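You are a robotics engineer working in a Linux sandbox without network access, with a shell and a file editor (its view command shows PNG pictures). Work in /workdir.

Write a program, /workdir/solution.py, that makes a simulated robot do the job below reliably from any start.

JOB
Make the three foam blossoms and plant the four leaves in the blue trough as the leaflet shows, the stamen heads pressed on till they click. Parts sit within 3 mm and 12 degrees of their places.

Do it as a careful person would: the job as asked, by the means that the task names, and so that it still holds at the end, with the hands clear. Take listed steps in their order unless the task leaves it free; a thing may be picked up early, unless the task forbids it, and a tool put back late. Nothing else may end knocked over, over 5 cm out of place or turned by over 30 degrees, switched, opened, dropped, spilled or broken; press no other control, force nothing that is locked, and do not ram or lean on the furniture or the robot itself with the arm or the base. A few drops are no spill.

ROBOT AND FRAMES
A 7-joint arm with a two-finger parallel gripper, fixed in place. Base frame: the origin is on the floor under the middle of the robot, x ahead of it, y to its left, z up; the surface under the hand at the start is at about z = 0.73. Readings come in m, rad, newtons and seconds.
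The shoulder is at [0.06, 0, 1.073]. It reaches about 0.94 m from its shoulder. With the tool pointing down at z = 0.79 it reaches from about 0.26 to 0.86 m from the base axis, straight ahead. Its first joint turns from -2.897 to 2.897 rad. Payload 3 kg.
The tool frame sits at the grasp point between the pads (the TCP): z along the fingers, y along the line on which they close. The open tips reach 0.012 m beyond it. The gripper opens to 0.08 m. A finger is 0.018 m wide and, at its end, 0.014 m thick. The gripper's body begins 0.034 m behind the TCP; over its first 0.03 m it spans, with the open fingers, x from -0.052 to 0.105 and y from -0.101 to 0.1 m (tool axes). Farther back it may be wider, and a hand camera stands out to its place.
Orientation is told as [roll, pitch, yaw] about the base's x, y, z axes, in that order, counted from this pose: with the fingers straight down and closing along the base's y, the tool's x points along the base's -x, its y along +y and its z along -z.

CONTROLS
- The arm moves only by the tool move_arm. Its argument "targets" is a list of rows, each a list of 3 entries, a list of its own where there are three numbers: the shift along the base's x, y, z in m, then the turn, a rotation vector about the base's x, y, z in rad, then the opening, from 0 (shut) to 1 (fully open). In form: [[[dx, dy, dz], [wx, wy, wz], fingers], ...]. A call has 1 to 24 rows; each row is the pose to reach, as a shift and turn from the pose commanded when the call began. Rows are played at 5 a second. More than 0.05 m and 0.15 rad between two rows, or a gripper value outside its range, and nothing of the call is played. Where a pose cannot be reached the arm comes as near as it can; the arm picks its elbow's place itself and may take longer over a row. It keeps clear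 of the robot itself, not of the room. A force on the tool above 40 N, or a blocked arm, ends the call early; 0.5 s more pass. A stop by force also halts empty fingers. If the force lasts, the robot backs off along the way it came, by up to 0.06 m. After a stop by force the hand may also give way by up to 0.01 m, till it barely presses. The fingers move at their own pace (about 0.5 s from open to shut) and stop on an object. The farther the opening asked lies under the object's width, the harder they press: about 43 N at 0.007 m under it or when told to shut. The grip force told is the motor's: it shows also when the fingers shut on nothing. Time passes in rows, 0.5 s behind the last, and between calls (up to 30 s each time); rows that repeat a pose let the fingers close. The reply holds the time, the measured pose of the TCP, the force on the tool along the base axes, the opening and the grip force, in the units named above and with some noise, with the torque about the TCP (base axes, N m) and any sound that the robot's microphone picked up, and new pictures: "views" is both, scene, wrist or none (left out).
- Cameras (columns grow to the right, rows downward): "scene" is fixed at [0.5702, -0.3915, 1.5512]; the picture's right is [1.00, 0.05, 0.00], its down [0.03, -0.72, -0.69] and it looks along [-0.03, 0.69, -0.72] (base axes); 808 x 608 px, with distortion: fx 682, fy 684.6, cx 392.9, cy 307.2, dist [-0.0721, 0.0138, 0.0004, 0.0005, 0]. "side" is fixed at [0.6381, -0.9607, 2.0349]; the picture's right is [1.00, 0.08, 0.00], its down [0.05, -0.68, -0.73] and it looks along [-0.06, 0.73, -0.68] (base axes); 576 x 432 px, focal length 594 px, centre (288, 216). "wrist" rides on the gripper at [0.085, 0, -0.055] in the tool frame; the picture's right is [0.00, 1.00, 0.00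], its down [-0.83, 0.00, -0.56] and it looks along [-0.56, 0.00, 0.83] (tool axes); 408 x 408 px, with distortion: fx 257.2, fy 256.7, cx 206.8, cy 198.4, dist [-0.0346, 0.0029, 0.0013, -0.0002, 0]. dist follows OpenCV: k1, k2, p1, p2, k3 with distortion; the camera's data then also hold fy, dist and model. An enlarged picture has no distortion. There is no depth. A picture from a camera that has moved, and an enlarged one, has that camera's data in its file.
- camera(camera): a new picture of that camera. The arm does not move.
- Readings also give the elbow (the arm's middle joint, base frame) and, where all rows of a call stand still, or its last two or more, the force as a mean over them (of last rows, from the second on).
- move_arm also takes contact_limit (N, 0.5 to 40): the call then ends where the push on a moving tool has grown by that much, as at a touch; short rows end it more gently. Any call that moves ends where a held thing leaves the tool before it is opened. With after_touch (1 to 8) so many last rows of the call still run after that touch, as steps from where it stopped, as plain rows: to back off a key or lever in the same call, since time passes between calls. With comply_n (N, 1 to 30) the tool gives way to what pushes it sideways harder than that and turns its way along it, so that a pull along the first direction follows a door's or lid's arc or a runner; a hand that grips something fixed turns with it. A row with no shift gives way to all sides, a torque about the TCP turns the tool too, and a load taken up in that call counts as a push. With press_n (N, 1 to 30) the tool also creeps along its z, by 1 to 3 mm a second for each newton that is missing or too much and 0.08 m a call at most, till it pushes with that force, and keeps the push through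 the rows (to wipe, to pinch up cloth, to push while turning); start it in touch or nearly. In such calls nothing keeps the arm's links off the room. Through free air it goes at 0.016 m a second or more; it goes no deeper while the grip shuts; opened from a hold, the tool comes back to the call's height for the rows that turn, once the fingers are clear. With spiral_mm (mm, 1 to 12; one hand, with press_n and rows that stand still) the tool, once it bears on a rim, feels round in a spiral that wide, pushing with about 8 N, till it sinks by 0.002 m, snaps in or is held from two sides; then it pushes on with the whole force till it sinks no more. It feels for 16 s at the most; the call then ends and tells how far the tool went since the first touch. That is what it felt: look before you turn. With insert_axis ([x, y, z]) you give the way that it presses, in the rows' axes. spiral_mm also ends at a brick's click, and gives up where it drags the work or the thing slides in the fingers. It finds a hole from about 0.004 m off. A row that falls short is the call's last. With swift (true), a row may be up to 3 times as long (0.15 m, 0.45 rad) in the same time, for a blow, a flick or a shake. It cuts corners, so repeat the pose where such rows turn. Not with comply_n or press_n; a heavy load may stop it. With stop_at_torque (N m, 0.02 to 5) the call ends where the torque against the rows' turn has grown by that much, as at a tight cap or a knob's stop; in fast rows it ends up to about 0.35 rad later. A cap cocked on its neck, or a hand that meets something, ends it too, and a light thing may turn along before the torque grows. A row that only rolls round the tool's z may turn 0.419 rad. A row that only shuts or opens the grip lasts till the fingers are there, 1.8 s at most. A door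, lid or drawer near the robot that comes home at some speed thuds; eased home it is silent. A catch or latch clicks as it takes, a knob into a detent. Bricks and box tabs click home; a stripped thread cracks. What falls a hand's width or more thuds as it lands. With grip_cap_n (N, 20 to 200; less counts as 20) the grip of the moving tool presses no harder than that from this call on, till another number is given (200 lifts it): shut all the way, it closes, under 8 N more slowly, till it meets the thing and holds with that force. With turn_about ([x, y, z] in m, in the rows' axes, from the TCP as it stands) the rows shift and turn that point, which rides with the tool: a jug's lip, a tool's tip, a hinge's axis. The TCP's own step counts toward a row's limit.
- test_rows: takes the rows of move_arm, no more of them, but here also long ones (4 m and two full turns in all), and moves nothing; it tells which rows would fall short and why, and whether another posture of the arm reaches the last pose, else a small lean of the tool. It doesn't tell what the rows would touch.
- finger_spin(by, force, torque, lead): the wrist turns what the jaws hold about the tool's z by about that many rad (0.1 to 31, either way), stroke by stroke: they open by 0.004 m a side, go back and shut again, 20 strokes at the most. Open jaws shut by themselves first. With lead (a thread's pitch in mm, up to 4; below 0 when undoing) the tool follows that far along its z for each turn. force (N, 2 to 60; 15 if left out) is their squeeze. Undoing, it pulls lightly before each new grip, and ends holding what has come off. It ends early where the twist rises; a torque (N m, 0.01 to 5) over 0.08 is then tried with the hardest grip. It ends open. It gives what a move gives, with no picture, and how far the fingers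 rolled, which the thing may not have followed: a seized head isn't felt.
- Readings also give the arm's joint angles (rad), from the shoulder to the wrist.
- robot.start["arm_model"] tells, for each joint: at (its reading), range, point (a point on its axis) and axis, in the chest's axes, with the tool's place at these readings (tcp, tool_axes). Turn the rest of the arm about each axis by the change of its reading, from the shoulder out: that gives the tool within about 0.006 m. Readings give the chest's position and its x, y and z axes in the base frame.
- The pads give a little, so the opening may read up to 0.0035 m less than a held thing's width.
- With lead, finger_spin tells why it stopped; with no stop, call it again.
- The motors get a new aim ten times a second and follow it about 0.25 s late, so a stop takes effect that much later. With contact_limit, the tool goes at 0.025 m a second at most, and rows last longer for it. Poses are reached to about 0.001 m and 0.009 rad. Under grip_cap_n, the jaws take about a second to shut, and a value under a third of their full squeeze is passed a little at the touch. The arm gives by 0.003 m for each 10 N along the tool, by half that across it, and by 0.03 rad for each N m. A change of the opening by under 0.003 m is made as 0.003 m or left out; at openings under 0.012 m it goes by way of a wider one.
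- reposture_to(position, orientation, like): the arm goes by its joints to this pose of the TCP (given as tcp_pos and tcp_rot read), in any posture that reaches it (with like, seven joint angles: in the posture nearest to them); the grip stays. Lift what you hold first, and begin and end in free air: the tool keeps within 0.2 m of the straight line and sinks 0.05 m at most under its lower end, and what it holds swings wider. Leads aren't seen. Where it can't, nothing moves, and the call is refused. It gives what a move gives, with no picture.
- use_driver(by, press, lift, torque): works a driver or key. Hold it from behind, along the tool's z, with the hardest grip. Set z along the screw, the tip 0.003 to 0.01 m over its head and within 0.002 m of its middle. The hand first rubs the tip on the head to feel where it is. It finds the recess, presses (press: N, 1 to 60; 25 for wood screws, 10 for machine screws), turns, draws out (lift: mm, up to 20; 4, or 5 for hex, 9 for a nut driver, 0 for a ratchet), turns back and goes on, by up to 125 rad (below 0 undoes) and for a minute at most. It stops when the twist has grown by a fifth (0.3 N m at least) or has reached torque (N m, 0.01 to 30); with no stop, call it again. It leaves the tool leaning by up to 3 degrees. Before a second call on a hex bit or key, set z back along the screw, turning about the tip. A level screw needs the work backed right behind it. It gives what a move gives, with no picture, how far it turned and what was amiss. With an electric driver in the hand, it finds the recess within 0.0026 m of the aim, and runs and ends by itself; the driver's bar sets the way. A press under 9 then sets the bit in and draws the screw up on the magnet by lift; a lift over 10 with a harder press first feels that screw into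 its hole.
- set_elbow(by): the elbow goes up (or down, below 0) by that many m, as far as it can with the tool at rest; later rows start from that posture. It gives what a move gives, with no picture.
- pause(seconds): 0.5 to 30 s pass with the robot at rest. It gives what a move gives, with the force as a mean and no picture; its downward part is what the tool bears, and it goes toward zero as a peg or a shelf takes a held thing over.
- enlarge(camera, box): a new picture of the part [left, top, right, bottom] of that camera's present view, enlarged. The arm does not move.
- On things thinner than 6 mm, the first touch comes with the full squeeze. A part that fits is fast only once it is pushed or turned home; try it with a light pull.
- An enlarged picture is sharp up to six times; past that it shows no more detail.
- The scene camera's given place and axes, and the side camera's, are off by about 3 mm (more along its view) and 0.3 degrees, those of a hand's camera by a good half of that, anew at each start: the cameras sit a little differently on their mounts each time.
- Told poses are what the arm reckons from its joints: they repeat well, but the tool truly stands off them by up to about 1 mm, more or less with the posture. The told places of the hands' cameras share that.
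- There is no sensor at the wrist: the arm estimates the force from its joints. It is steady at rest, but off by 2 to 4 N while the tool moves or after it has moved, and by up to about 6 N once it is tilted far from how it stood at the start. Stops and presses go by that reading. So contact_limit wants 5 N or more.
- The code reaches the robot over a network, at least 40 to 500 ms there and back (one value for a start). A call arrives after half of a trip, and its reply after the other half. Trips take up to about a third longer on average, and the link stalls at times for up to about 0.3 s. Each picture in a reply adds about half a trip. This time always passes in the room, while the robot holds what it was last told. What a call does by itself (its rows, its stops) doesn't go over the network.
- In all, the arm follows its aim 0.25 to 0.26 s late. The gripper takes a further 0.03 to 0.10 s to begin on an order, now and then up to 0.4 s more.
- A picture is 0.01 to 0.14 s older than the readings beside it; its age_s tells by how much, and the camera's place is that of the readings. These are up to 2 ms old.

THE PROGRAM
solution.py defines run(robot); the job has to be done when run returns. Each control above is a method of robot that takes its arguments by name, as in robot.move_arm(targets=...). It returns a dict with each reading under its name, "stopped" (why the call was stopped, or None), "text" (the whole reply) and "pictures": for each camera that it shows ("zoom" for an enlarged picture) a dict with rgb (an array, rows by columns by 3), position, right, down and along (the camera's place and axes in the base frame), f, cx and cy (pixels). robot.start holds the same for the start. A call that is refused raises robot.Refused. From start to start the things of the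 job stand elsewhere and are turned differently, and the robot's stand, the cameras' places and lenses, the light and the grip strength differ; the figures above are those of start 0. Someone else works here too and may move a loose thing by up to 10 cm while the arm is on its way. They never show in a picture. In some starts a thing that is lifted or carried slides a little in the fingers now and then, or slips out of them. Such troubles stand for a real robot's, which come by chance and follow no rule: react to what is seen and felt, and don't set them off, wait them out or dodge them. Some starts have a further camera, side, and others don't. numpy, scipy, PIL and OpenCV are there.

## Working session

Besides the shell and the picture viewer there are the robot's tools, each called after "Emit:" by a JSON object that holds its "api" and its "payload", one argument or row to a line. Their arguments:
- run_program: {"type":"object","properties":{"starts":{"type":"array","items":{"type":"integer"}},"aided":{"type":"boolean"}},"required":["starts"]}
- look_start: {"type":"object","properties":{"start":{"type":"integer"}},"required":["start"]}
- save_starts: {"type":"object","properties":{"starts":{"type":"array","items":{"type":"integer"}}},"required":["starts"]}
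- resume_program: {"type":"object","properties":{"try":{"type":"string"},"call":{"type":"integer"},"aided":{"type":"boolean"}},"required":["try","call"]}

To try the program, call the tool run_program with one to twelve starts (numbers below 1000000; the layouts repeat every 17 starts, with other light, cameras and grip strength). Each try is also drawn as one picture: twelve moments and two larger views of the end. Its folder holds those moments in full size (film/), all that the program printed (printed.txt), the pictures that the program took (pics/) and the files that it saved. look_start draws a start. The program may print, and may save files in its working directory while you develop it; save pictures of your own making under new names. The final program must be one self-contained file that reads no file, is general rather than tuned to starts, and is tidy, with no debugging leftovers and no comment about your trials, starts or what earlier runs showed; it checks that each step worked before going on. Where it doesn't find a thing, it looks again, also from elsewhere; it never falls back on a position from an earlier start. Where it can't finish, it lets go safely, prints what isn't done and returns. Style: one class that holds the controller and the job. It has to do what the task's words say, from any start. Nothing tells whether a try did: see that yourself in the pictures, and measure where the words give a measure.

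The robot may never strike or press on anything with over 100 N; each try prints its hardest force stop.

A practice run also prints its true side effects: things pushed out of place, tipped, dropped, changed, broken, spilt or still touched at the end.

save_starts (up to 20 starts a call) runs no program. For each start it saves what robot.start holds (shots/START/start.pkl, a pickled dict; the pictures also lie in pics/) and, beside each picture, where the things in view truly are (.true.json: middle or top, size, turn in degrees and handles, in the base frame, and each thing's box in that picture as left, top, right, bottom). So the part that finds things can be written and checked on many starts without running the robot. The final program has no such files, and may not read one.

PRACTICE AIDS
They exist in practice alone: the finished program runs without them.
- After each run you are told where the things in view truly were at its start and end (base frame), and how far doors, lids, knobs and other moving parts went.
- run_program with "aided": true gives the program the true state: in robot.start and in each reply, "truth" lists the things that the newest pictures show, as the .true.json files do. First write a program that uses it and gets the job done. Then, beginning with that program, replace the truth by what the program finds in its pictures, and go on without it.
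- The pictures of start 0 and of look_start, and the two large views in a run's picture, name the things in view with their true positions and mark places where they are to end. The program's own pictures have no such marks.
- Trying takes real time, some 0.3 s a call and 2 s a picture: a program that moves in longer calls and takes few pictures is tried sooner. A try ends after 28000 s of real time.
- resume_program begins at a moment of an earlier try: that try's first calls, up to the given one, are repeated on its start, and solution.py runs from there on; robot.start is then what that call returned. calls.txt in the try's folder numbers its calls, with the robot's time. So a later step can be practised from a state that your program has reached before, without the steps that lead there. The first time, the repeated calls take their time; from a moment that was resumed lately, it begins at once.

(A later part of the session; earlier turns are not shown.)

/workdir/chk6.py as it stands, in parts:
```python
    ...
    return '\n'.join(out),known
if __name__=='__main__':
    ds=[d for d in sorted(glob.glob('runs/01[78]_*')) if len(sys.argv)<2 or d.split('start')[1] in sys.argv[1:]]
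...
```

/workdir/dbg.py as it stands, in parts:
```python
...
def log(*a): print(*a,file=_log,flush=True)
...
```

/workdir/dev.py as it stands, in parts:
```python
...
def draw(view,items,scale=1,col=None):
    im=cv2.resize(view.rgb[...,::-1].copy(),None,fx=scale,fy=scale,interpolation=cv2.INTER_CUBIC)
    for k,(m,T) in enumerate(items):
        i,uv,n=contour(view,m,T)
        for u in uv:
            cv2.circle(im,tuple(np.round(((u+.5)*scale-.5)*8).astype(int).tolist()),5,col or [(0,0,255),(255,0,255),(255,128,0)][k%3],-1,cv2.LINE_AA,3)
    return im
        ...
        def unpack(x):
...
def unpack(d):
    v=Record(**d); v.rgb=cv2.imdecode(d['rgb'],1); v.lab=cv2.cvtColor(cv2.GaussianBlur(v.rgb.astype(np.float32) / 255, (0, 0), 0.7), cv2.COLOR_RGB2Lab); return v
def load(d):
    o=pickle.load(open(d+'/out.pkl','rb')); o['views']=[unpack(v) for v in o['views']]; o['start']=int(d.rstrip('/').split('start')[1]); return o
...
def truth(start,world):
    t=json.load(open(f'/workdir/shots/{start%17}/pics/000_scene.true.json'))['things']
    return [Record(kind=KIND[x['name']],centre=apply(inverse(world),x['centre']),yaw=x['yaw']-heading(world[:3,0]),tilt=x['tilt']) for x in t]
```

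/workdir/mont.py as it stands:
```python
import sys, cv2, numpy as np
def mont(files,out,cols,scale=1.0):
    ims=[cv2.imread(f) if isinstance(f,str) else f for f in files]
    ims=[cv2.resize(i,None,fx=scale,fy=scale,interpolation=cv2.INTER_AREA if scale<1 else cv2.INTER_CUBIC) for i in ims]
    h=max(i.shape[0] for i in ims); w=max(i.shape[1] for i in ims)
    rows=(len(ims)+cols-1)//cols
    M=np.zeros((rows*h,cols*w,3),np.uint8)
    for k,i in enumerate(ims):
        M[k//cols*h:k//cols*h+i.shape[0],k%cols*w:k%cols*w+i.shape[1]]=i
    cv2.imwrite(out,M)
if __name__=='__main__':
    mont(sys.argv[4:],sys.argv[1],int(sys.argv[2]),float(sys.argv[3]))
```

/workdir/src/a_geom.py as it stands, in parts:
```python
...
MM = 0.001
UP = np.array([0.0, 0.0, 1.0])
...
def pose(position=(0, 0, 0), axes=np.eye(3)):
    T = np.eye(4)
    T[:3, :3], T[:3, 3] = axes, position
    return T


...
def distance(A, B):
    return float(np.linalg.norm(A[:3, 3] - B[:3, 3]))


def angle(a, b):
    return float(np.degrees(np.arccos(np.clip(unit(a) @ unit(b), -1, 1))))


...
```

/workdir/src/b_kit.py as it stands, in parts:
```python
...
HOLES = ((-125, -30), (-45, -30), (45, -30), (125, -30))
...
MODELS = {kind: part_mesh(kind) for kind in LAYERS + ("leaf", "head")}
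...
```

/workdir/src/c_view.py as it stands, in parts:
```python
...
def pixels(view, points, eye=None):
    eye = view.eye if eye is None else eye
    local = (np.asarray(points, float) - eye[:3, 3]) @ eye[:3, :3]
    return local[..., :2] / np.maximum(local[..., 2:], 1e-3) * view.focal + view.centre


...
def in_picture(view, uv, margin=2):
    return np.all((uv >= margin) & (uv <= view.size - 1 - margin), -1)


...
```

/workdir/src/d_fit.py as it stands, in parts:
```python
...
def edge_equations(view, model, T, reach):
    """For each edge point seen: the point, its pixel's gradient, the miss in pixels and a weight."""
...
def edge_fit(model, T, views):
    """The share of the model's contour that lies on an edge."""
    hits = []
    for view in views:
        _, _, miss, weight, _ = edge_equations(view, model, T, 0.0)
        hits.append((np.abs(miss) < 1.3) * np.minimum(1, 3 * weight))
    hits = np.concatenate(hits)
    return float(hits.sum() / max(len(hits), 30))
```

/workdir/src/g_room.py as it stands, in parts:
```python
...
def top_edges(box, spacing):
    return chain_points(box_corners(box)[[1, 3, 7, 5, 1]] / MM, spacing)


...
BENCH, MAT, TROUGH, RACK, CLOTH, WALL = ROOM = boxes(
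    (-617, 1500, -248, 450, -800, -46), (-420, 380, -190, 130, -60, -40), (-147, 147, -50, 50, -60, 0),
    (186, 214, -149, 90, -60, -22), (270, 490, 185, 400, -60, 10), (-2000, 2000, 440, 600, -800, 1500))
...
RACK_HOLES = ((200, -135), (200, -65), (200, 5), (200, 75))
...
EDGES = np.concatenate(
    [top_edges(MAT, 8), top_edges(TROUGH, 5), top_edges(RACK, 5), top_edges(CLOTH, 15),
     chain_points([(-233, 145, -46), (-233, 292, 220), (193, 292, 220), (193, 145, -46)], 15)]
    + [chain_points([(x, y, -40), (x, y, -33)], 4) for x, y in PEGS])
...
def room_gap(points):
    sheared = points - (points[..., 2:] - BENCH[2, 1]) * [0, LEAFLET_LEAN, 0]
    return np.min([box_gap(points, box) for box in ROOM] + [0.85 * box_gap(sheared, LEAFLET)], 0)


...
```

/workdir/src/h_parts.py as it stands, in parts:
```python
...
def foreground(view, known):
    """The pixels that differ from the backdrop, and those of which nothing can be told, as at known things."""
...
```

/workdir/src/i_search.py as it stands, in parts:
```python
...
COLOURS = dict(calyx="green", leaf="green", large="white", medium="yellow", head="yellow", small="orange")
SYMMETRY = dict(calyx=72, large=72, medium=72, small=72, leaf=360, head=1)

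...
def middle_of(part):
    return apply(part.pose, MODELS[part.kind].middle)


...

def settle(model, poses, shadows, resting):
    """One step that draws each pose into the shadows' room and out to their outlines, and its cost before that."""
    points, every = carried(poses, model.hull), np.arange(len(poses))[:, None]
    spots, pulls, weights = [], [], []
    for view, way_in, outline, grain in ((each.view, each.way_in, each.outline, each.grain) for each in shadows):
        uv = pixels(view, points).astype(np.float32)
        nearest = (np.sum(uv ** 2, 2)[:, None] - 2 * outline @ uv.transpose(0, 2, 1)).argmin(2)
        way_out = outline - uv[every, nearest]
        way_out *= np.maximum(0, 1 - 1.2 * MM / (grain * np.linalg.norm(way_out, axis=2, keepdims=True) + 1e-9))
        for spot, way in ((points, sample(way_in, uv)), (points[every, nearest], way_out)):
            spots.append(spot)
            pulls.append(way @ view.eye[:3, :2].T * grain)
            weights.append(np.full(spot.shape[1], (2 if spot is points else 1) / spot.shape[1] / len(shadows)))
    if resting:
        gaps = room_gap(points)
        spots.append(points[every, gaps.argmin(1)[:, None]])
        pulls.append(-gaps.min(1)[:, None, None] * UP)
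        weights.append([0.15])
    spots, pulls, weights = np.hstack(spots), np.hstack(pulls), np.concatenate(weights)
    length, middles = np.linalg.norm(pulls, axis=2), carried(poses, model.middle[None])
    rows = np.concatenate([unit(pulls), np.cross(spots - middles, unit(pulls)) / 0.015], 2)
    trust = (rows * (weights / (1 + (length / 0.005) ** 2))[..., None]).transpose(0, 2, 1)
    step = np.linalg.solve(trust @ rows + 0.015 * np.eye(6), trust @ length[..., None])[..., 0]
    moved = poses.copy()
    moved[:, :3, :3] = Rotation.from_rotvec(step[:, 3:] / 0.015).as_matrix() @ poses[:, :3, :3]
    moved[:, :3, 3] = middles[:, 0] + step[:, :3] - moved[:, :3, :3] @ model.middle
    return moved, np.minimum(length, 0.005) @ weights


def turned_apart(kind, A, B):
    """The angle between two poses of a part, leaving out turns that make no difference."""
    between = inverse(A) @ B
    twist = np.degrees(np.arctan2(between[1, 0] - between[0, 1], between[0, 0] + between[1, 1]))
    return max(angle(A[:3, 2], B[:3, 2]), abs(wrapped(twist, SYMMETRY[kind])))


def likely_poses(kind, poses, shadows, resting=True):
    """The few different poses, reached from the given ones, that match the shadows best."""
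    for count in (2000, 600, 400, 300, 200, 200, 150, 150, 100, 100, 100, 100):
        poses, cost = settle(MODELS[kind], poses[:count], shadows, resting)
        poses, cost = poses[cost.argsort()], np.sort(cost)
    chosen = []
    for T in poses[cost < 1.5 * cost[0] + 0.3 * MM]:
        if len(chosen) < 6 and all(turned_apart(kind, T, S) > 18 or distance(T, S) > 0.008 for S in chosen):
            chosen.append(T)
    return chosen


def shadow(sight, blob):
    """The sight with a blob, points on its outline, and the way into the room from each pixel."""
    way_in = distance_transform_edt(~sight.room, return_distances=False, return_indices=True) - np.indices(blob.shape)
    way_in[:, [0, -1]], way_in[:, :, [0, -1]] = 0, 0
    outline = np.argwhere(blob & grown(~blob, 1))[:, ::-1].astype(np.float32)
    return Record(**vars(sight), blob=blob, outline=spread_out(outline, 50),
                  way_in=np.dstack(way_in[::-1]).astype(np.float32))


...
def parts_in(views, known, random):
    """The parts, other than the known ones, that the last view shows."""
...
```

Emit:
{"api": "run_program", "payload": {
  "starts": [0,1,4,8,9,10,11,14]
}}

```text
start 0: the program ran to its end; ended at 208 s after 129 calls; force stops 0; side effects: none; picture: runs/019_start0/film.png
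truly, at the start (base frame, m): calyx middle [0.358, 0.471, 0.742], turned -120.0 degrees; large petal layer middle [0.419, 0.75, 0.742], turned -120.0 degrees; medium petal layer middle [0.287, 0.539, 0.743], turned 120.0 degrees; small petal layer middle [0.478, 0.445, 0.744], turned -141.0 degrees; calyx middle [0.43, 0.472, 0.742], turned 124.0 degrees; large petal layer middle [0.295, 0.694, 0.742], turned 26.0 degrees; medium petal layer middle [0.392, 0.619, 0.743], turned -11.0 degrees; small petal layer middle [0.52, 0.397, 0.744], turned 140.0 degrees; calyx middle [0.583, 0.597, 0.742], turned 15.0 degrees; large petal layer middle [0.332, 0.806, 0.736], turned -136.0 degrees; medium petal layer middle [0.459, 0.667, 0.743], turned -138.0 degrees; small petal layer middle [0.585, 0.33, 0.744], turned 55.0 degrees; leaf pick middle [0.596, 0.127, 0.744], turned -65.0 degrees; leaf pick middle [0.783, 0.033, 0.745], turned 45.0 degrees; leaf pick middle [0.636, 0.105, 0.749], turned -119.0 degrees; leaf pick middle [0.838, 0.341, 0.751], turned 64.0 degrees
truly, at the end (base frame, m): calyx middle [0.358, 0.471, 0.742], turned -120.0 degrees; large petal layer middle [0.419, 0.75, 0.742], turned -120.0 degrees; medium petal layer middle [0.287, 0.539, 0.743], turned 120.0 degrees; small petal layer middle [0.478, 0.445, 0.744], turned -141.0 degrees; calyx middle [0.43, 0.472, 0.742], turned 124.0 degrees; large petal layer middle [0.295, 0.694, 0.742], turned 26.0 degrees; medium petal layer middle [0.392, 0.619, 0.743], turned -11.0 degrees; small petal layer middle [0.52, 0.397, 0.744], turned 140.0 degrees; calyx middle [0.583, 0.597, 0.742], turned 15.0 degrees; large petal layer middle [0.332, 0.806, 0.736], turned -136.0 degrees; medium petal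 layer middle [0.459, 0.667, 0.743], turned -138.0 degrees; small petal layer middle [0.585, 0.33, 0.744], turned 55.0 degrees; leaf pick middle [0.596, 0.127, 0.744], turned -65.0 degrees; leaf pick middle [0.783, 0.033, 0.745], turned 45.0 degrees; leaf pick middle [0.636, 0.105, 0.749], turned -119.0 degrees; leaf pick middle [0.838, 0.341, 0.751], turned 64.0 degrees

start 1: the program ran to its end; ended at 176 s after 117 calls; force stops 0; side effects: none; picture: runs/019_start1/film.png
truly, at the start (base frame, m): calyx middle [0.326, 0.41, 0.742], turned 12.0 degrees; large petal layer middle [0.19, 0.544, 0.742], turned -45.0 degrees; medium petal layer middle [0.24, 0.477, 0.743], turned -63.0 degrees; small petal layer middle [0.367, 0.335, 0.744], turned 9.0 degrees; calyx middle [0.424, 0.537, 0.742], turned -71.0 degrees; large petal layer middle [0.174, 0.669, 0.736], turned 41.0 degrees; medium petal layer middle [0.321, 0.549, 0.743], turned -11.0 degrees; small petal layer middle [0.432, 0.289, 0.744], turned -2.0 degrees; calyx middle [0.649, 0.378, 0.742], turned -117.0 degrees; large petal layer middle [0.263, 0.754, 0.736], turned 100.0 degrees; medium petal layer middle [0.418, 0.654, 0.743], turned -35.0 degrees; small petal layer middle [0.512, 0.24, 0.744], turned -44.0 degrees; leaf pick middle [0.697, 0.246, 0.744], turned -74.0 degrees; leaf pick middle [0.741, -0.04, 0.745], turned 78.0 degrees; leaf pick middle [0.614, 0.02, 0.748], turned 43.0 degrees; leaf pick middle [0.861, 0.256, 0.751], turned 141.0 degrees
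truly, at the end (base frame, m): calyx middle [0.326, 0.41, 0.742], turned 12.0 degrees; large petal layer middle [0.19, 0.544, 0.742], turned -45.0 degrees; medium petal layer middle [0.24, 0.477, 0.743], turned -63.0 degrees; small petal layer middle [0.367, 0.335, 0.744], turned 9.0 degrees; calyx middle [0.424, 0.537, 0.742], turned -71.0 degrees; large petal layer middle [0.174, 0.669, 0.736], turned 41.0 degrees; medium petal layer middle [0.321, 0.549, 0.743], turned -11.0 degrees; small petal layer middle [0.432, 0.289, 0.744], turned -2.0 degrees; calyx middle [0.649, 0.378, 0.742], turned -117.0 degrees; large petal layer middle [0.263, 0.754, 0.736], turned 100.0 degrees; medium petal layer middle [0.418, 0.654, 0.743], turned -35.0 degrees; small petal layer middle [0.512, 0.24, 0.744], turned -44.0 degrees; leaf pick middle [0.697, 0.246, 0.744], turned -74.0 degrees; leaf pick middle [0.741, -0.04, 0.745], turned 78.0 degrees; leaf pick middle [0.614, 0.02, 0.748], turned 43.0 degrees; leaf pick middle [0.861, 0.256, 0.751], turned 141.0 degrees

start 4: the program ran to its end; ended at 153 s after 110 calls; force stops 0; side effects: none; picture: runs/019_start4/film.png
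truly, at the start (base frame, m): calyx middle [0.536, 0.509, 0.742], turned -86.0 degrees; large petal layer middle [0.223, 0.542, 0.742], turned 21.0 degrees; medium petal layer middle [0.247, 0.382, 0.739], turned 69.0 degrees; small petal layer middle [0.482, 0.55, 0.744], turned 62.0 degrees; calyx middle [0.433, 0.489, 0.742], turned 127.0 degrees; large petal layer middle [0.282, 0.602, 0.742], turned -53.0 degrees; medium petal layer middle [0.303, 0.457, 0.743], turned 166.0 degrees; small petal layer middle [0.52, 0.262, 0.744], turned 134.0 degrees; calyx middle [0.575, 0.467, 0.742], turned -169.0 degrees; large petal layer middle [0.374, 0.658, 0.742], turned -86.0 degrees; medium petal layer middle [0.368, 0.526, 0.743], turned 53.0 degrees; small petal layer middle [0.554, 0.19, 0.744], turned -159.0 degrees; leaf pick middle [0.614, 0.013, 0.752], turned -34.0 degrees; leaf pick middle [0.649, -0.035, 0.744], turned -138.0 degrees; leaf pick middle [0.832, 0.145, 0.751], turned -25.0 degrees; leaf pick middle [0.848, 0.261, 0.745], turned -49.0 degrees
truly, at the end (base frame, m): calyx middle [0.536, 0.509, 0.742], turned -86.0 degrees; large petal layer middle [0.223, 0.542, 0.742], turned 21.0 degrees; medium petal layer middle [0.247, 0.382, 0.739], turned 69.0 degrees; small petal layer middle [0.482, 0.55, 0.744], turned 62.0 degrees; calyx middle [0.433, 0.489, 0.742], turned 127.0 degrees; large petal layer middle [0.282, 0.602, 0.742], turned -53.0 degrees; medium petal layer middle [0.303, 0.457, 0.743], turned 166.0 degrees; small petal layer middle [0.52, 0.262, 0.744], turned 134.0 degrees; calyx middle [0.575, 0.467, 0.742], turned -169.0 degrees; large petal layer middle [0.374, 0.658, 0.742], turned -86.0 degrees; medium petal layer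 middle [0.368, 0.526, 0.743], turned 53.0 degrees; small petal layer middle [0.554, 0.19, 0.744], turned -159.0 degrees; leaf pick middle [0.614, 0.013, 0.752], turned -34.0 degrees; leaf pick middle [0.649, -0.035, 0.744], turned -138.0 degrees; leaf pick middle [0.832, 0.145, 0.751], turned -25.0 degrees; leaf pick middle [0.848, 0.261, 0.745], turned -49.0 degrees

start 8: the program ran to its end; ended at 224 s after 148 calls; force stops 0; side effects: none; picture: runs/019_start8/film.png
truly, at the start (base frame, m): calyx middle [0.413, 0.521, 0.742], turned -43.0 degrees; large petal layer middle [0.139, 0.629, 0.736], turned 160.0 degrees; medium petal layer middle [0.227, 0.391, 0.738], turned 37.0 degrees; small petal layer middle [0.338, 0.378, 0.744], turned -28.0 degrees; calyx middle [0.372, 0.477, 0.742], turned -160.0 degrees; large petal layer middle [0.213, 0.571, 0.742], turned 77.0 degrees; medium petal layer middle [0.321, 0.549, 0.743], turned -11.0 degrees; small petal layer middle [0.437, 0.323, 0.744], turned 0.0 degrees; calyx middle [0.479, 0.579, 0.742], turned -9.0 degrees; large petal layer middle [0.311, 0.741, 0.741], turned -27.0 degrees; medium petal layer middle [0.388, 0.616, 0.743], turned 14.0 degrees; small petal layer middle [0.51, 0.225, 0.744], turned 151.0 degrees; leaf pick middle [0.764, -0.045, 0.745], turned 20.0 degrees; leaf pick middle [0.796, 0.264, 0.735], turned -118.0 degrees; leaf pick middle [0.647, 0.036, 0.751], turned -31.0 degrees; leaf pick middle [0.851, 0.195, 0.751], turned 15.0 degrees
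truly, at the end (base frame, m): calyx middle [0.413, 0.521, 0.742], turned -43.0 degrees; large petal layer middle [0.139, 0.629, 0.736], turned 160.0 degrees; medium petal layer middle [0.227, 0.391, 0.738], turned 37.0 degrees; small petal layer middle [0.338, 0.378, 0.744], turned -28.0 degrees; calyx middle [0.372, 0.477, 0.742], turned -160.0 degrees; large petal layer middle [0.213, 0.571, 0.742], turned 77.0 degrees; medium petal layer middle [0.321, 0.549, 0.743], turned -11.0 degrees; small petal layer middle [0.437, 0.323, 0.744], turned 0.0 degrees; calyx middle [0.479, 0.579, 0.742], turned -9.0 degrees; large petal layer middle [0.311, 0.741, 0.741], turned -27.0 degrees; medium petal layer middle [0.388, 0.616, 0.743], turned 14.0 degrees; small petal layer middle [0.51, 0.225, 0.744], turned 151.0 degrees; leaf pick middle [0.764, -0.045, 0.745], turned 20.0 degrees; leaf pick middle [0.796, 0.264, 0.735], turned -118.0 degrees; leaf pick middle [0.647, 0.036, 0.751], turned -31.0 degrees; leaf pick middle [0.851, 0.195, 0.751], turned 15.0 degrees

start 9: the program ran to its end; ended at 151 s after 113 calls; force stops 0; side effects: none; picture: runs/019_start9/film.png
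truly, at the start (base frame, m): calyx middle [0.383, 0.616, 0.742], turned 65.0 degrees; large petal layer middle [0.084, 0.58, 0.742], turned -45.0 degrees; medium petal layer middle [0.075, 0.475, 0.738], turned 39.0 degrees; small petal layer middle [0.41, 0.553, 0.744], turned 64.0 degrees; calyx middle [0.233, 0.429, 0.742], turned -154.0 degrees; large petal layer middle [0.018, 0.653, 0.736], turned 73.0 degrees; medium petal layer middle [0.215, 0.584, 0.743], turned -11.0 degrees; small petal layer middle [0.335, 0.355, 0.744], turned 41.0 degrees; calyx middle [0.534, 0.466, 0.742], turned -69.0 degrees; large petal layer middle [0.199, 0.754, 0.742], turned -62.0 degrees; medium petal layer middle [0.333, 0.7, 0.741], turned -118.0 degrees; small petal layer middle [0.389, 0.261, 0.744], turned 23.0 degrees; leaf pick middle [0.438, 0.15, 0.751], turned 179.0 degrees; leaf pick middle [0.696, 0.261, 0.751], turned -117.0 degrees; leaf pick middle [0.787, 0.197, 0.749], turned 40.0 degrees; leaf pick middle [0.7, 0.318, 0.746], turned -93.0 degrees
truly, at the end (base frame, m): calyx middle [0.383, 0.616, 0.742], turned 65.0 degrees; large petal layer middle [0.084, 0.58, 0.742], turned -45.0 degrees; medium petal layer middle [0.075, 0.475, 0.738], turned 39.0 degrees; small petal layer middle [0.41, 0.553, 0.744], turned 64.0 degrees; calyx middle [0.233, 0.429, 0.742], turned -154.0 degrees; large petal layer middle [0.018, 0.653, 0.736], turned 73.0 degrees; medium petal layer middle [0.215, 0.584, 0.743], turned -11.0 degrees; small petal layer middle [0.335, 0.355, 0.744], turned 41.0 degrees; calyx middle [0.534, 0.466, 0.742], turned -69.0 degrees; large petal layer middle [0.199, 0.754, 0.742], turned -62.0 degrees; medium petal layer middle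 [0.333, 0.7, 0.741], turned -118.0 degrees; small petal layer middle [0.389, 0.261, 0.744], turned 23.0 degrees; leaf pick middle [0.438, 0.15, 0.751], turned 179.0 degrees; leaf pick middle [0.696, 0.261, 0.751], turned -117.0 degrees; leaf pick middle [0.787, 0.197, 0.749], turned 40.0 degrees; leaf pick middle [0.7, 0.318, 0.746], turned -93.0 degrees

start 10: the program ran to its end; ended at 217 s after 136 calls; force stops 0; side effects: none; picture: runs/019_start10/film.png
truly, at the start (base frame, m): calyx middle [0.398, 0.467, 0.742], turned 59.0 degrees; large petal layer middle [0.239, 0.639, 0.742], turned 174.0 degrees; medium petal layer middle [0.332, 0.505, 0.743], turned -60.0 degrees; small petal layer middle [0.439, 0.423, 0.744], turned -27.0 degrees; calyx middle [0.58, 0.6, 0.742], turned -135.0 degrees; large petal layer middle [0.281, 0.723, 0.738], turned -147.0 degrees; medium petal layer middle [0.392, 0.619, 0.743], turned -11.0 degrees; small petal layer middle [0.512, 0.394, 0.744], turned 69.0 degrees; calyx middle [0.489, 0.614, 0.742], turned -116.0 degrees; large petal layer middle [0.325, 0.803, 0.736], turned 113.0 degrees; medium petal layer middle [0.459, 0.687, 0.743], turned 14.0 degrees; small petal layer middle [0.577, 0.349, 0.744], turned -8.0 degrees; leaf pick middle [0.635, 0.174, 0.736], turned -166.0 degrees; leaf pick middle [0.735, 0.014, 0.745], turned -55.0 degrees; leaf pick middle [0.836, 0.347, 0.751], turned -131.0 degrees; leaf pick middle [0.857, 0.309, 0.751], turned -133.0 degrees
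truly, at the end (base frame, m): calyx middle [0.398, 0.467, 0.742], turned 59.0 degrees; large petal layer middle [0.239, 0.639, 0.742], turned 174.0 degrees; medium petal layer middle [0.332, 0.505, 0.743], turned -60.0 degrees; small petal layer middle [0.439, 0.423, 0.744], turned -27.0 degrees; large petal layer middle [0.281, 0.723, 0.738], turned -147.0 degrees; medium petal layer middle [0.392, 0.619, 0.743], turned -11.0 degrees; small petal layer middle [0.512, 0.394, 0.744], turned 69.0 degrees; calyx middle [0.489, 0.614, 0.742], turned -116.0 degrees; large petal layer middle [0.325, 0.803, 0.736], turned 113.0 degrees; medium petal layer middle [0.459, 0.687, 0.743], turned 14.0 degrees; small petal layer middle [0.577, 0.349, 0.744], turned -8.0 degrees; leaf pick middle [0.635, 0.174, 0.736], turned -166.0 degrees; leaf pick middle [0.735, 0.014, 0.745], turned -55.0 degrees; leaf pick middle [0.836, 0.347, 0.751], turned -131.0 degrees; leaf pick middle [0.857, 0.309, 0.751], turned -133.0 degrees; stamen head middle [0.727, 0.137, 0.744], turned 104.0 degrees

start 11: the program ran to its end; ended at 252 s after 138 calls; force stops 0; side effects: none; picture: runs/019_start11/film.png
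truly, at the start (base frame, m): calyx middle [0.284, 0.415, 0.742], turned -112.0 degrees; large petal layer middle [0.147, 0.574, 0.742], turned -67.0 degrees; medium petal layer middle [0.23, 0.454, 0.743], turned 56.0 degrees; small petal layer middle [0.352, 0.335, 0.744], turned -24.0 degrees; calyx middle [0.496, 0.552, 0.742], turned -82.0 degrees; large petal layer middle [0.257, 0.612, 0.742], turned -20.0 degrees; medium petal layer middle [0.34, 0.551, 0.743], turned 139.0 degrees; small petal layer middle [0.432, 0.289, 0.744], turned -2.0 degrees; calyx middle [0.561, 0.495, 0.742], turned 39.0 degrees; large petal layer middle [0.279, 0.73, 0.737], turned 133.0 degrees; medium petal layer middle [0.382, 0.686, 0.743], turned -63.0 degrees; small petal layer middle [0.495, 0.226, 0.744], turned 23.0 degrees; leaf pick middle [0.659, 0.054, 0.751], turned 71.0 degrees; leaf pick middle [0.663, -0.061, 0.745], turned -99.0 degrees; leaf pick middle [0.904, 0.24, 0.751], turned 92.0 degrees; leaf pick middle [0.828, 0.316, 0.745], turned 180.0 degrees
truly, at the end (base frame, m): calyx middle [0.284, 0.415, 0.742], turned -112.0 degrees; large petal layer middle [0.147, 0.574, 0.742], turned -67.0 degrees; medium petal layer middle [0.23, 0.454, 0.743], turned 56.0 degrees; small petal layer middle [0.352, 0.335, 0.744], turned -24.0 degrees; calyx middle [0.496, 0.552, 0.742], turned -82.0 degrees; large petal layer middle [0.257, 0.612, 0.742], turned -20.0 degrees; medium petal layer middle [0.34, 0.551, 0.743], turned 139.0 degrees; small petal layer middle [0.432, 0.289, 0.744], turned -2.0 degrees; calyx middle [0.561, 0.495, 0.742], turned 39.0 degrees; large petal layer middle [0.279, 0.73, 0.737], turned 133.0 degrees; medium petal layer middle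 [0.382, 0.686, 0.743], turned -63.0 degrees; small petal layer middle [0.495, 0.226, 0.744], turned 23.0 degrees; leaf pick middle [0.659, 0.054, 0.751], turned 71.0 degrees; leaf pick middle [0.663, -0.061, 0.745], turned -99.0 degrees; leaf pick middle [0.904, 0.24, 0.751], turned 92.0 degrees; leaf pick middle [0.828, 0.316, 0.745], turned 180.0 degrees

start 14: the program ran to its end; ended at 180 s after 130 calls; force stops 0; side effects: none; picture: runs/019_start14/film.png
truly, at the start (base frame, m): calyx middle [0.395, 0.458, 0.742], turned 144.0 degrees; large petal layer middle [0.255, 0.557, 0.742], turned -66.0 degrees; medium petal layer middle [0.314, 0.383, 0.739], turned 44.0 degrees; small petal layer middle [0.403, 0.388, 0.744], turned -27.0 degrees; calyx middle [0.419, 0.541, 0.742], turned -86.0 degrees; large petal layer middle [0.293, 0.647, 0.742], turned -20.0 degrees; medium petal layer middle [0.439, 0.669, 0.743], turned 80.0 degrees; small petal layer middle [0.494, 0.329, 0.744], turned 34.0 degrees; calyx middle [0.652, 0.486, 0.742], turned 152.0 degrees; large petal layer middle [0.343, 0.728, 0.742], turned 89.0 degrees; medium petal layer middle [0.226, 0.459, 0.738], turned -107.0 degrees; small petal layer middle [0.531, 0.261, 0.744], turned 23.0 degrees; leaf pick middle [0.563, 0.093, 0.745], turned -145.0 degrees; leaf pick middle [0.689, 0.201, 0.758], turned -45.0 degrees; leaf pick middle [0.864, 0.245, 0.751], turned -123.0 degrees; leaf pick middle [0.845, 0.317, 0.741], turned 120.0 degrees
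truly, at the end (base frame, m): calyx middle [0.395, 0.458, 0.742], turned 144.0 degrees; large petal layer middle [0.255, 0.557, 0.742], turned -66.0 degrees; medium petal layer middle [0.314, 0.383, 0.739], turned 44.0 degrees; small petal layer middle [0.403, 0.388, 0.744], turned -27.0 degrees; calyx middle [0.419, 0.541, 0.742], turned -86.0 degrees; large petal layer middle [0.293, 0.647, 0.742], turned -20.0 degrees; medium petal layer middle [0.439, 0.669, 0.743], turned 80.0 degrees; small petal layer middle [0.494, 0.329, 0.744], turned 34.0 degrees; calyx middle [0.652, 0.486, 0.742], turned 152.0 degrees; large petal layer middle [0.343, 0.728, 0.742], turned 89.0 degrees; medium petal layer middle [0.226, 0.459, 0.738], turned -107.0 degrees; small petal layer middle [0.531, 0.261, 0.744], turned 23.0 degrees; leaf pick middle [0.563, 0.093, 0.745], turned -145.0 degrees; leaf pick middle [0.689, 0.201, 0.758], turned -45.0 degrees; leaf pick middle [0.864, 0.245, 0.751], turned -123.0 degrees; leaf pick middle [0.845, 0.317, 0.741], turned 120.0 degrees
```

```bash
cd /workdir && cat > chk7.py <<'E'
from dev import *
ims=[]
for d in sorted(glob.glob('runs/019_*')):
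    o=load(d); tr=truth(o['start'],o['world']); L=[Record(**q) for q in o['sets'][-1]['loose']]
    print(o['start'],{k:sum(p.kind==k and p.sure for p in L) for k in COLOURS},'unsure',[(p.kind,np.round(middle_of(p)/MM)) for p in L if not p.sure], [l for l in open(d+'/log.txt') if l[:4] in('surv','done','trou')])
    for s in o['sets']:
        ps=[Record(**q) for q in s['loose']]; p=min(ps,key=lambda p:np.linalg.norm(middle_of(p)-s['point'])); vs=[unpack(v) for v in s['views']]
        fit=edge_fit(MODELS[p.kind],p.pose,vs)
        if p.kind!='head':
            q=min(tr,key=lambda q:np.linalg.norm(q.centre-middle_of(p))); e=(middle_of(p)-q.centre)/MM; dt=angle(p.pose[:3,2],UP)-q.tilt
            if np.linalg.norm(e)>2.5 or abs(dt)>3: print('   ',p.kind,q.kind,np.round(e,1),round(dt),q.tilt,round(fit,2))
        if p.kind==sys.argv[1]:
            im=draw(vs[1],[(MODELS[p.kind],p.pose)],1)
            if p.kind=='head': im=im[124:284,124:284].copy()
            else: im=cv2.resize(im[44:364,44:364],None,fx=.62,fy=.62,interpolation=cv2.INTER_AREA)
            cv2.putText(im,'%d t%.0f %.2f %d'%(o['start'],angle(p.pose[:3,2],UP),fit,p.sure),(2,14),0,.5,(255,255,255)); ims.append(im)
mont(ims,'v/a.png',8,1.2 if sys.argv[1]=='head' else 1)
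E
python chk7.py head; cp v/a.png v/b.png; python chk7.py leaf >/dev/null
```

```text
0 {'calyx': 3, 'leaf': 4, 'large': 3, 'medium': 3, 'head': 3, 'small': 3} unsure [] ['survey 71.4 78.22550320625305\n', 'done 207.0 190.22445011138916\n']
    large large [-0.9  2.5  0.9] 0 0 0.76
1 {'calyx': 3, 'leaf': 4, 'large': 3, 'medium': 3, 'head': 3, 'small': 3} unsure [] ['survey 67.0 79.65264296531677\n', 'done 175.7 181.12756037712097\n']
    leaf leaf [ 0.8 -2.1  1.7] 0 160 0.84
    leaf leaf [ 0.5 -2.3  1.5] 0 90 0.77
    calyx calyx [-0.1 -1.   4.2] 1 0 0.83
10 {'calyx': 3, 'leaf': np.int64(2), 'large': 3, 'medium': 3, 'head': 3, 'small': 3} unsure [('leaf', array([224.,  96., -16.]))] ['survey 67.7 79.9857988357544\n', 'done 216.4 195.98196077346802\n']
    leaf leaf [-2.   4.3  9.4] -4 90 0.4
    leaf leaf [-2.   4.3  9.4] -4 90 0.37
    calyx calyx [1.4 2.  0.8] 0 0 0.93
    large large [2.2 2.2 0.5] 0 0 0.79
11 {'calyx': 3, 'leaf': 4, 'large': 3, 'medium': 3, 'head': 3, 'small': 3} unsure [] ['survey 75.0 79.28698635101318\n', 'done 251.0 206.13165068626404\n']
14 {'calyx': 3, 'leaf': 3, 'large': 3, 'medium': 3, 'head': 3, 'small': 3} unsure [('leaf', array([223., -67., -14.]))] ['survey 59.1 78.1050238609314\n', 'done 179.7 182.70492601394653\n']
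    leaf leaf [-1.1 -2.3  4.3] 12 2 0.4
    calyx calyx [ 3.1  2.2 -0.5] 0 0 0.96
    large large [ 2.   1.7 -0.2] 0 0 0.79
4 {'calyx': 3, 'leaf': 4, 'large': 3, 'medium': 3, 'head': 3, 'small': 3} unsure [] ['survey 58.9 71.74321484565735\n', 'done 152.8 169.197838306427\n']
    calyx calyx [-0.3  2.5 -0.1] 1 0 0.98
8 {'calyx': 3, 'leaf': 3, 'large': np.int64(3), 'medium': 3, 'head': 2, 'small': 3} unsure [('leaf', array([257., 106., -40.])), ('head', array([402., -33., -38.])), ('large', array([209., 205., -32.])), ('large', array([217.,  83.,   0.]))] ['survey 70.9 82.94344210624695\n', 'done 223.2 202.8055076599121\n']
    leaf leaf [-1.7  1.8  0.9] -1 54 0.58
    large leaf [-49.6 100.8   9.1] -54 54 0.1
    large leaf [-41.2 -20.7  41.3] 18 54 0.13
    calyx calyx [0.1 3.6 1. ] 0 0 0.81
9 {'calyx': 3, 'leaf': 4, 'large': 3, 'medium': 3, 'head': 2, 'small': 3} unsure [('large', array([-352., -211.,  -32.])), ('large', array([ 199., -129.,  -32.])), ('large', array([199.,  35., -32.]))] ['survey 60.5 77.5683045387268\n', 'done 150.8 170.6625678539276\n']
    calyx calyx [2.3 1.5 0.7] 0 0 0.97
```

View /workdir/v/b.png

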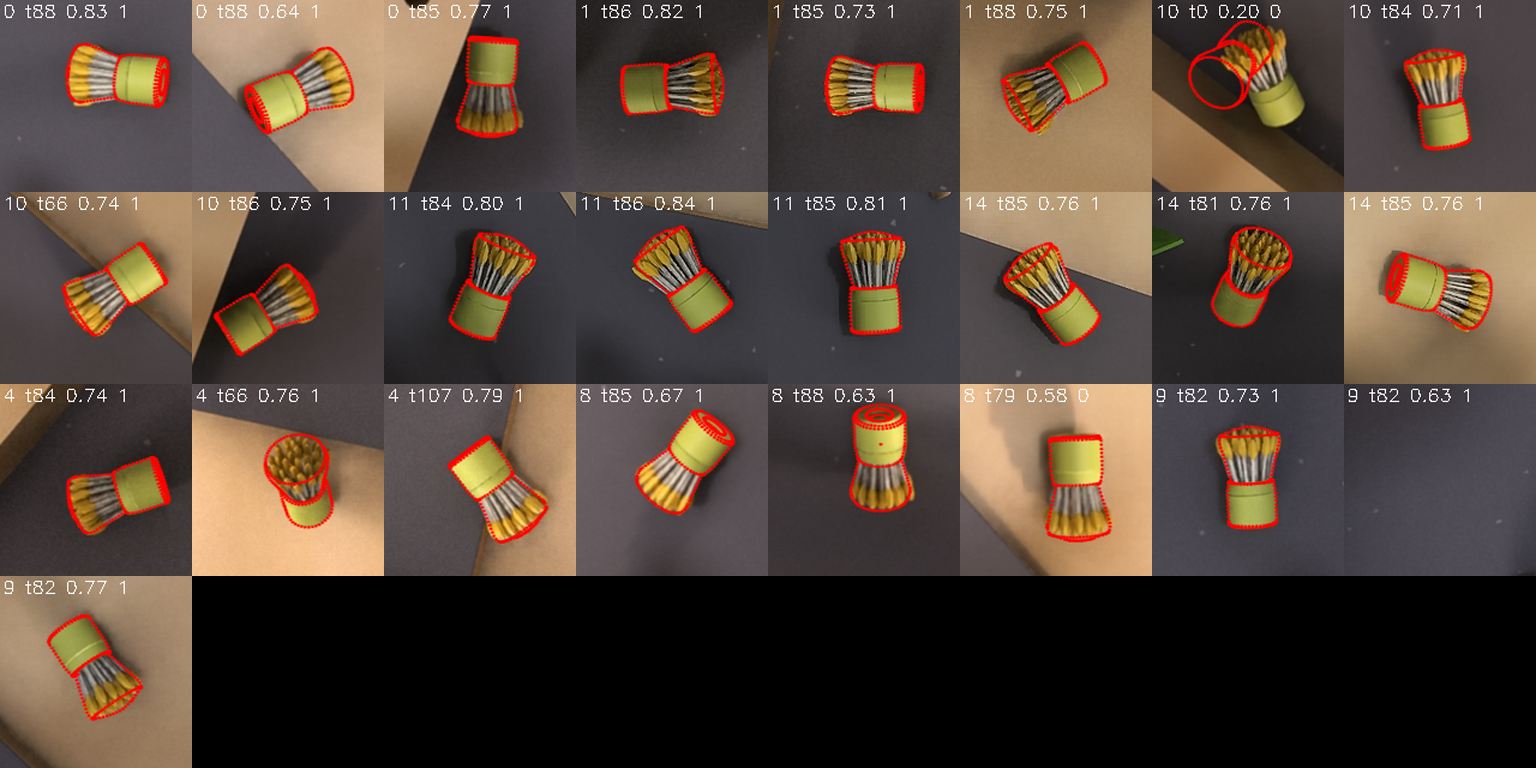

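View /workdir/v/a.png

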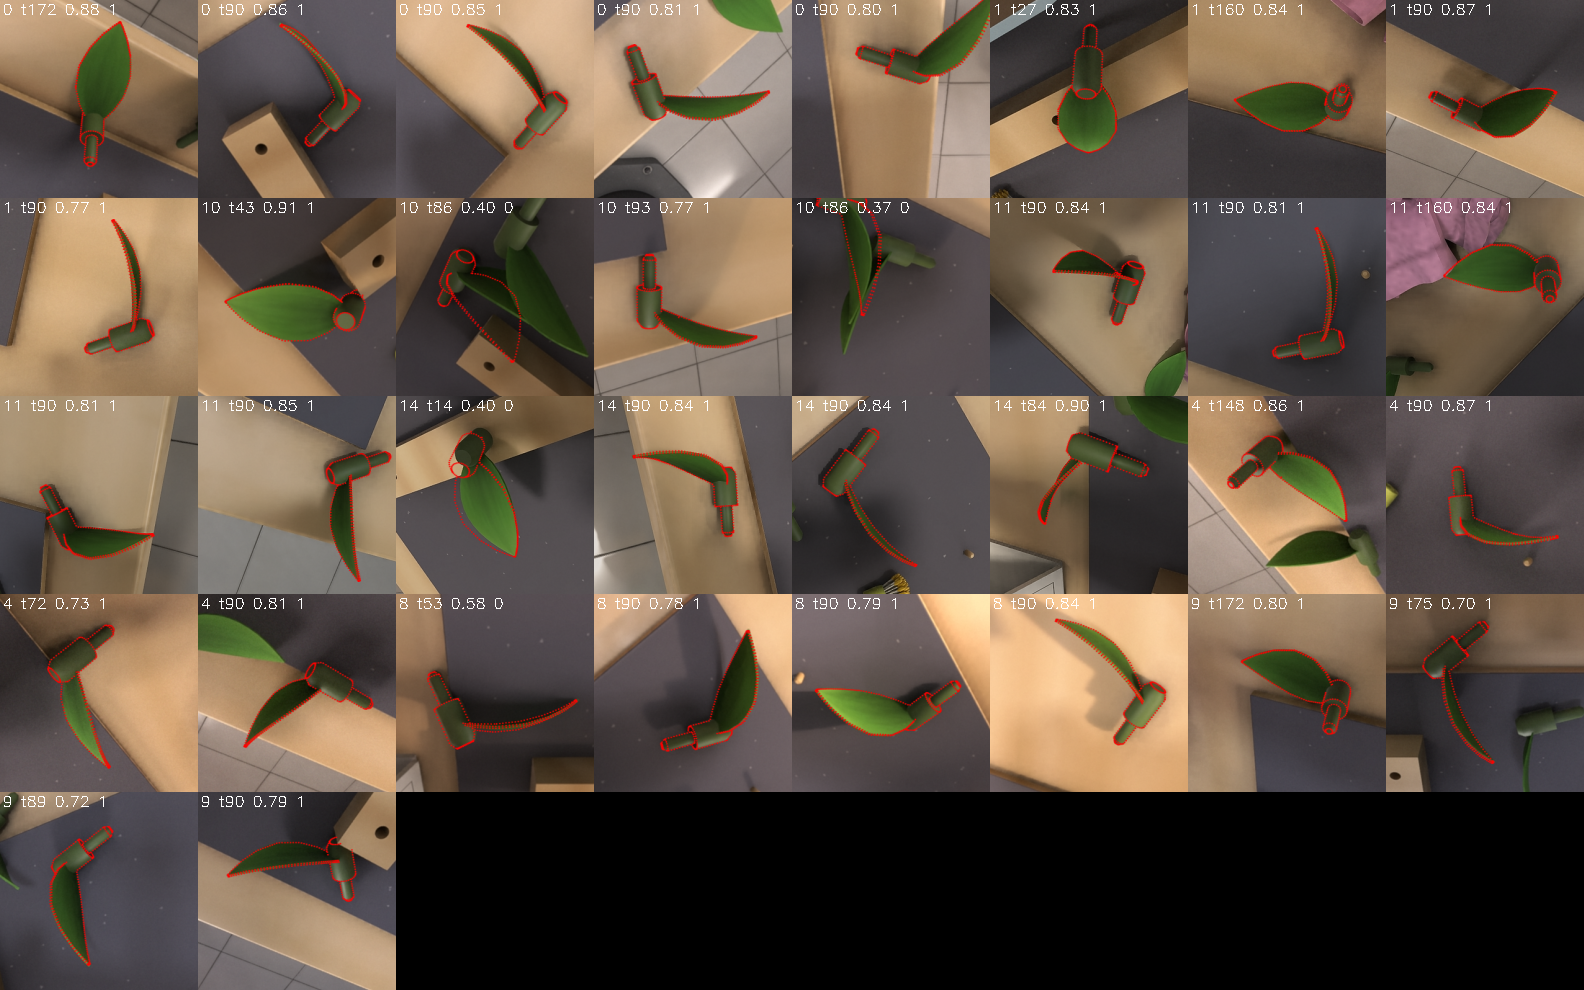

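```bash
cd /workdir && python - <<'E'
s=open('src/i_search.py').read()
s=s.replace("def settle(model, poses, shadows, resting):","def settle(model, poses, shadows, scale):")
s=s.replace('''    if resting:
        gaps = room_gap(points)
        spots.append(points[every, gaps.argmin(1)[:, None]])
        pulls.append(-gaps.min(1)[:, None, None] * UP)
        weights.append([0.15])
    spots, pulls, weights = np.hstack(spots), np.hstack(pulls), np.concatenate(weights)
''','''    gaps = np.where(SOCKETS.query(points[..., :2])[0] < 5 * MM, 1, room_gap(points))
    spots = np.hstack(spots + [points[every, gaps.argmin(1)[:, None]]])
    pulls = np.hstack(pulls + [-gaps.min(1)[:, None, None] * UP])
    weights = np.concatenate(weights + [[0.1]])
''')
s=s.replace("(weights / (1 + (length / 0.005) ** 2))","(weights / (1 + (length / scale) ** 2) ** 2)")
s=s.replace("np.minimum(length, 0.005) @ weights","np.minimum(length, scale) @ weights / scale")
a=s.index("def likely_poses"); b=s.index("def shadow(")
s=s[:a]+'''def likely_poses(kind, poses, shadows):
    """The few different poses, reached from the given ones, that match the shadows best."""
    for count, scale in zip(np.geomspace(len(poses), 120, 14).astype(int), np.geomspace(0.01, 0.002, 14)):
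        poses, cost = settle(MODELS[kind], poses[:count], shadows, scale)
        poses, cost = poses[cost.argsort()], np.sort(cost)
    chosen = []
    for T in poses[cost < 1.4 * cost[0] + 0.08]:
        if len(chosen) < 8 and all(turned_apart(kind, T, S) > 15 or distance(T, S) > 0.006 for S in chosen):
            chosen.append(T)
    return chosen


'''+s[b:]
s=s.replace('''SYMMETRY = dict(''','''SOCKETS = cKDTree(np.array(HOLES + RACK_HOLES) * MM)
SYMMETRY = dict(''')
open('src/i_search.py','w').write(s)
s=open('src/d_fit.py').read()
s=s.replace('''        _, _, miss, weight, _ = edge_equations(view, model, T, 0.0)
        hits.append((np.abs(miss) < 1.3) * np.minimum(1, 3 * weight))''','''        _, _, miss, weight, span = edge_equations(view, model, T, 0.7 * MM)
        hits.append((np.abs(miss) < 0.65 * span) * np.minimum(1, 3 * weight))''')
open('src/d_fit.py','w').write(s)
E
cat > chk8.py <<'E'
from dev import *
import multiprocessing as mp
def one(d):
    cv2.setNumThreads(1); o=load(d); tr=truth(o['start'],o['world']); out=[]; ims=[]
    for s in o['sets']:
        vs=[unpack(v) for v in s['views']]; t=time.time(); ps=parts_in(vs,[],np.random.default_rng(1)); t=time.time()-t
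        if not ps: out.append('%d none at %s'%(o['start'],np.round(s['point']/MM))); continue
        p=min(ps,key=lambda p:np.linalg.norm(middle_of(p)-s['point'])); fit=edge_fit(MODELS[p.kind],p.pose,vs); bad=not p.sure or fit<.75; e=dt=0
        if p.kind!='head':
            q=min(tr,key=lambda q:np.linalg.norm(q.centre-middle_of(p))); e=(middle_of(p)-q.centre)/MM; dt=angle(p.pose[:3,2],UP)-q.tilt
            bad|=np.linalg.norm(e)>4.5 or abs(dt)>3
        if bad:
            out.append('%d %s %s dt %.0f fit %.2f sure %d n %d t %.1f'%(o['start'],p.kind,np.round(e,1),dt,fit,p.sure,len(ps),t))
            ims+=[draw(v,[(MODELS[p.kind],p.pose) for p in ps],1) for v in vs]
    return out,ims
if __name__=='__main__':
    ds=[d for d in sorted(glob.glob('runs/019_*')) if len(sys.argv)<2 or d.split('start')[1] in sys.argv[1:]]
    R=mp.Pool(2).map(one,ds,1)
    for r in R: print('\n'.join(r[0]))
    mont([i for r in R for i in r[1]][:24],'v/a.png',6,.65)
E
export OMP_NUM_THREADS=1 OPENBLAS_NUM_THREADS=1; time python chk8.py
```

```text
0 head 0 dt 0 fit 0.67 sure 1 n 1 t 2.4

10 leaf [-0.3  0.3  1.1] dt 0 fit 0.74 sure 1 n 2 t 5.8
10 head 0 dt 0 fit 0.23 sure 0 n 1 t 0.5
10 leaf [18.2  5.4 -6.3] dt -90 fit 0.05 sure 0 n 1 t 0.4
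11 none at [-247.  176.  -32.]

4 leaf [-1.2  1.1 -0. ] dt -1 fit 0.75 sure 1 n 1 t 3.5
8 leaf [-1.8  1.8  0.9] dt -1 fit 0.68 sure 1 n 1 t 3.0
8 head 0 dt 0 fit 0.70 sure 1 n 3 t 2.1
8 head 0 dt 0 fit 0.66 sure 1 n 1 t 2.1
8 large [-49.6 100.8   9.1] dt -54 fit 0.13 sure 0 n 1 t 0.4
8 large [-37.4 -20.5  44.1] dt 19 fit 0.12 sure 0 n 2 t 1.2
9 leaf [-0.1 -1.2  0.5] dt 0 fit 0.75 sure 1 n 3 t 5.1
9 large [15.7 47.3 -6.6] dt -90 fit 0.05 sure 0 n 1 t 0.4
real	1m58.452s
user	3m44.368s
sys	0m7.306s
```

View /workdir/v/a.png

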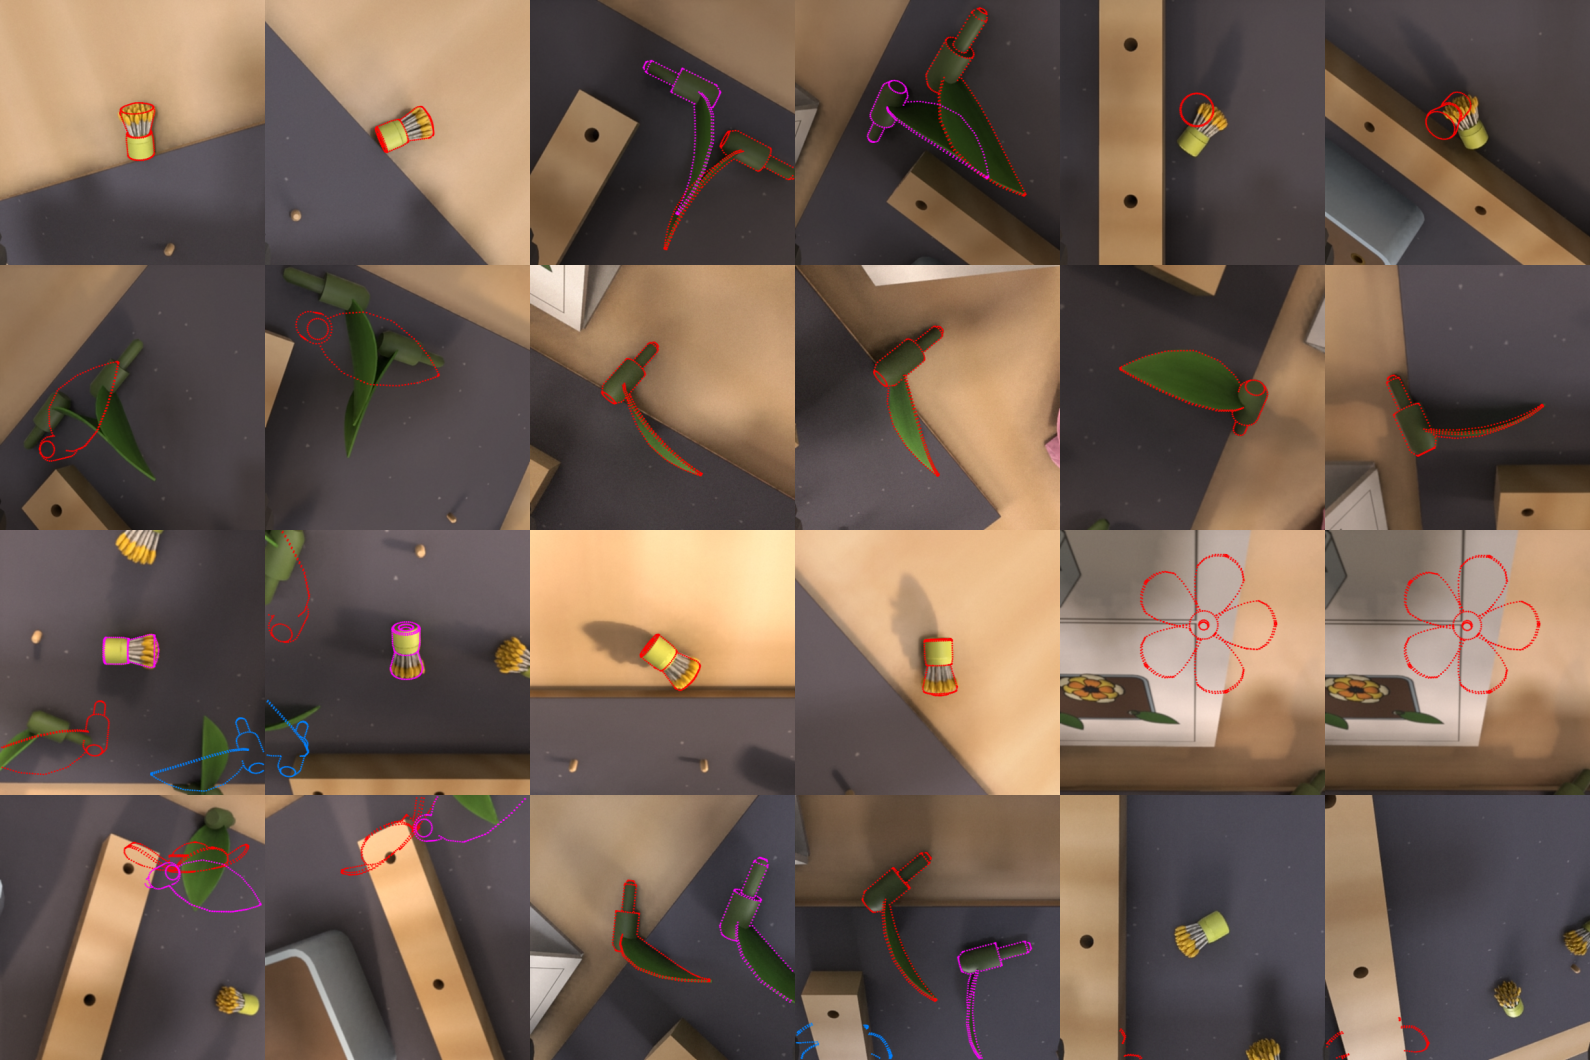

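```bash
cd /workdir && cat > chk9.py <<'E'
from dev import *
ims=[]
def lines(im,v,P,col):
    for u in pixels(v,P): cv2.circle(im,tuple(np.round(u*8).astype(int).tolist()),5,col,-1,cv2.LINE_AA,3)
for d in sorted(glob.glob('runs/019_*')):
    o=load(d); n=0
    for s in o['sets']:
        for v in s['views']:
            v=unpack(v)
            if in_picture(v,pixels(v,top_edges(RACK,5))).sum()>35 and n<3:
                im=v.rgb[...,::-1].copy(); m,b=foreground(v,[]); im[m]=im[m]//2+np.uint8([127,0,127]); lines(im,v,EDGES,(0,0,255)); cv2.putText(im,str(o['start']),(2,24),0,1,(255,255,255)); ims.append(im); n+=1
mont(ims,'v/a.png',6,.65)
E
python chk9.py
```

```text
(no output)
```

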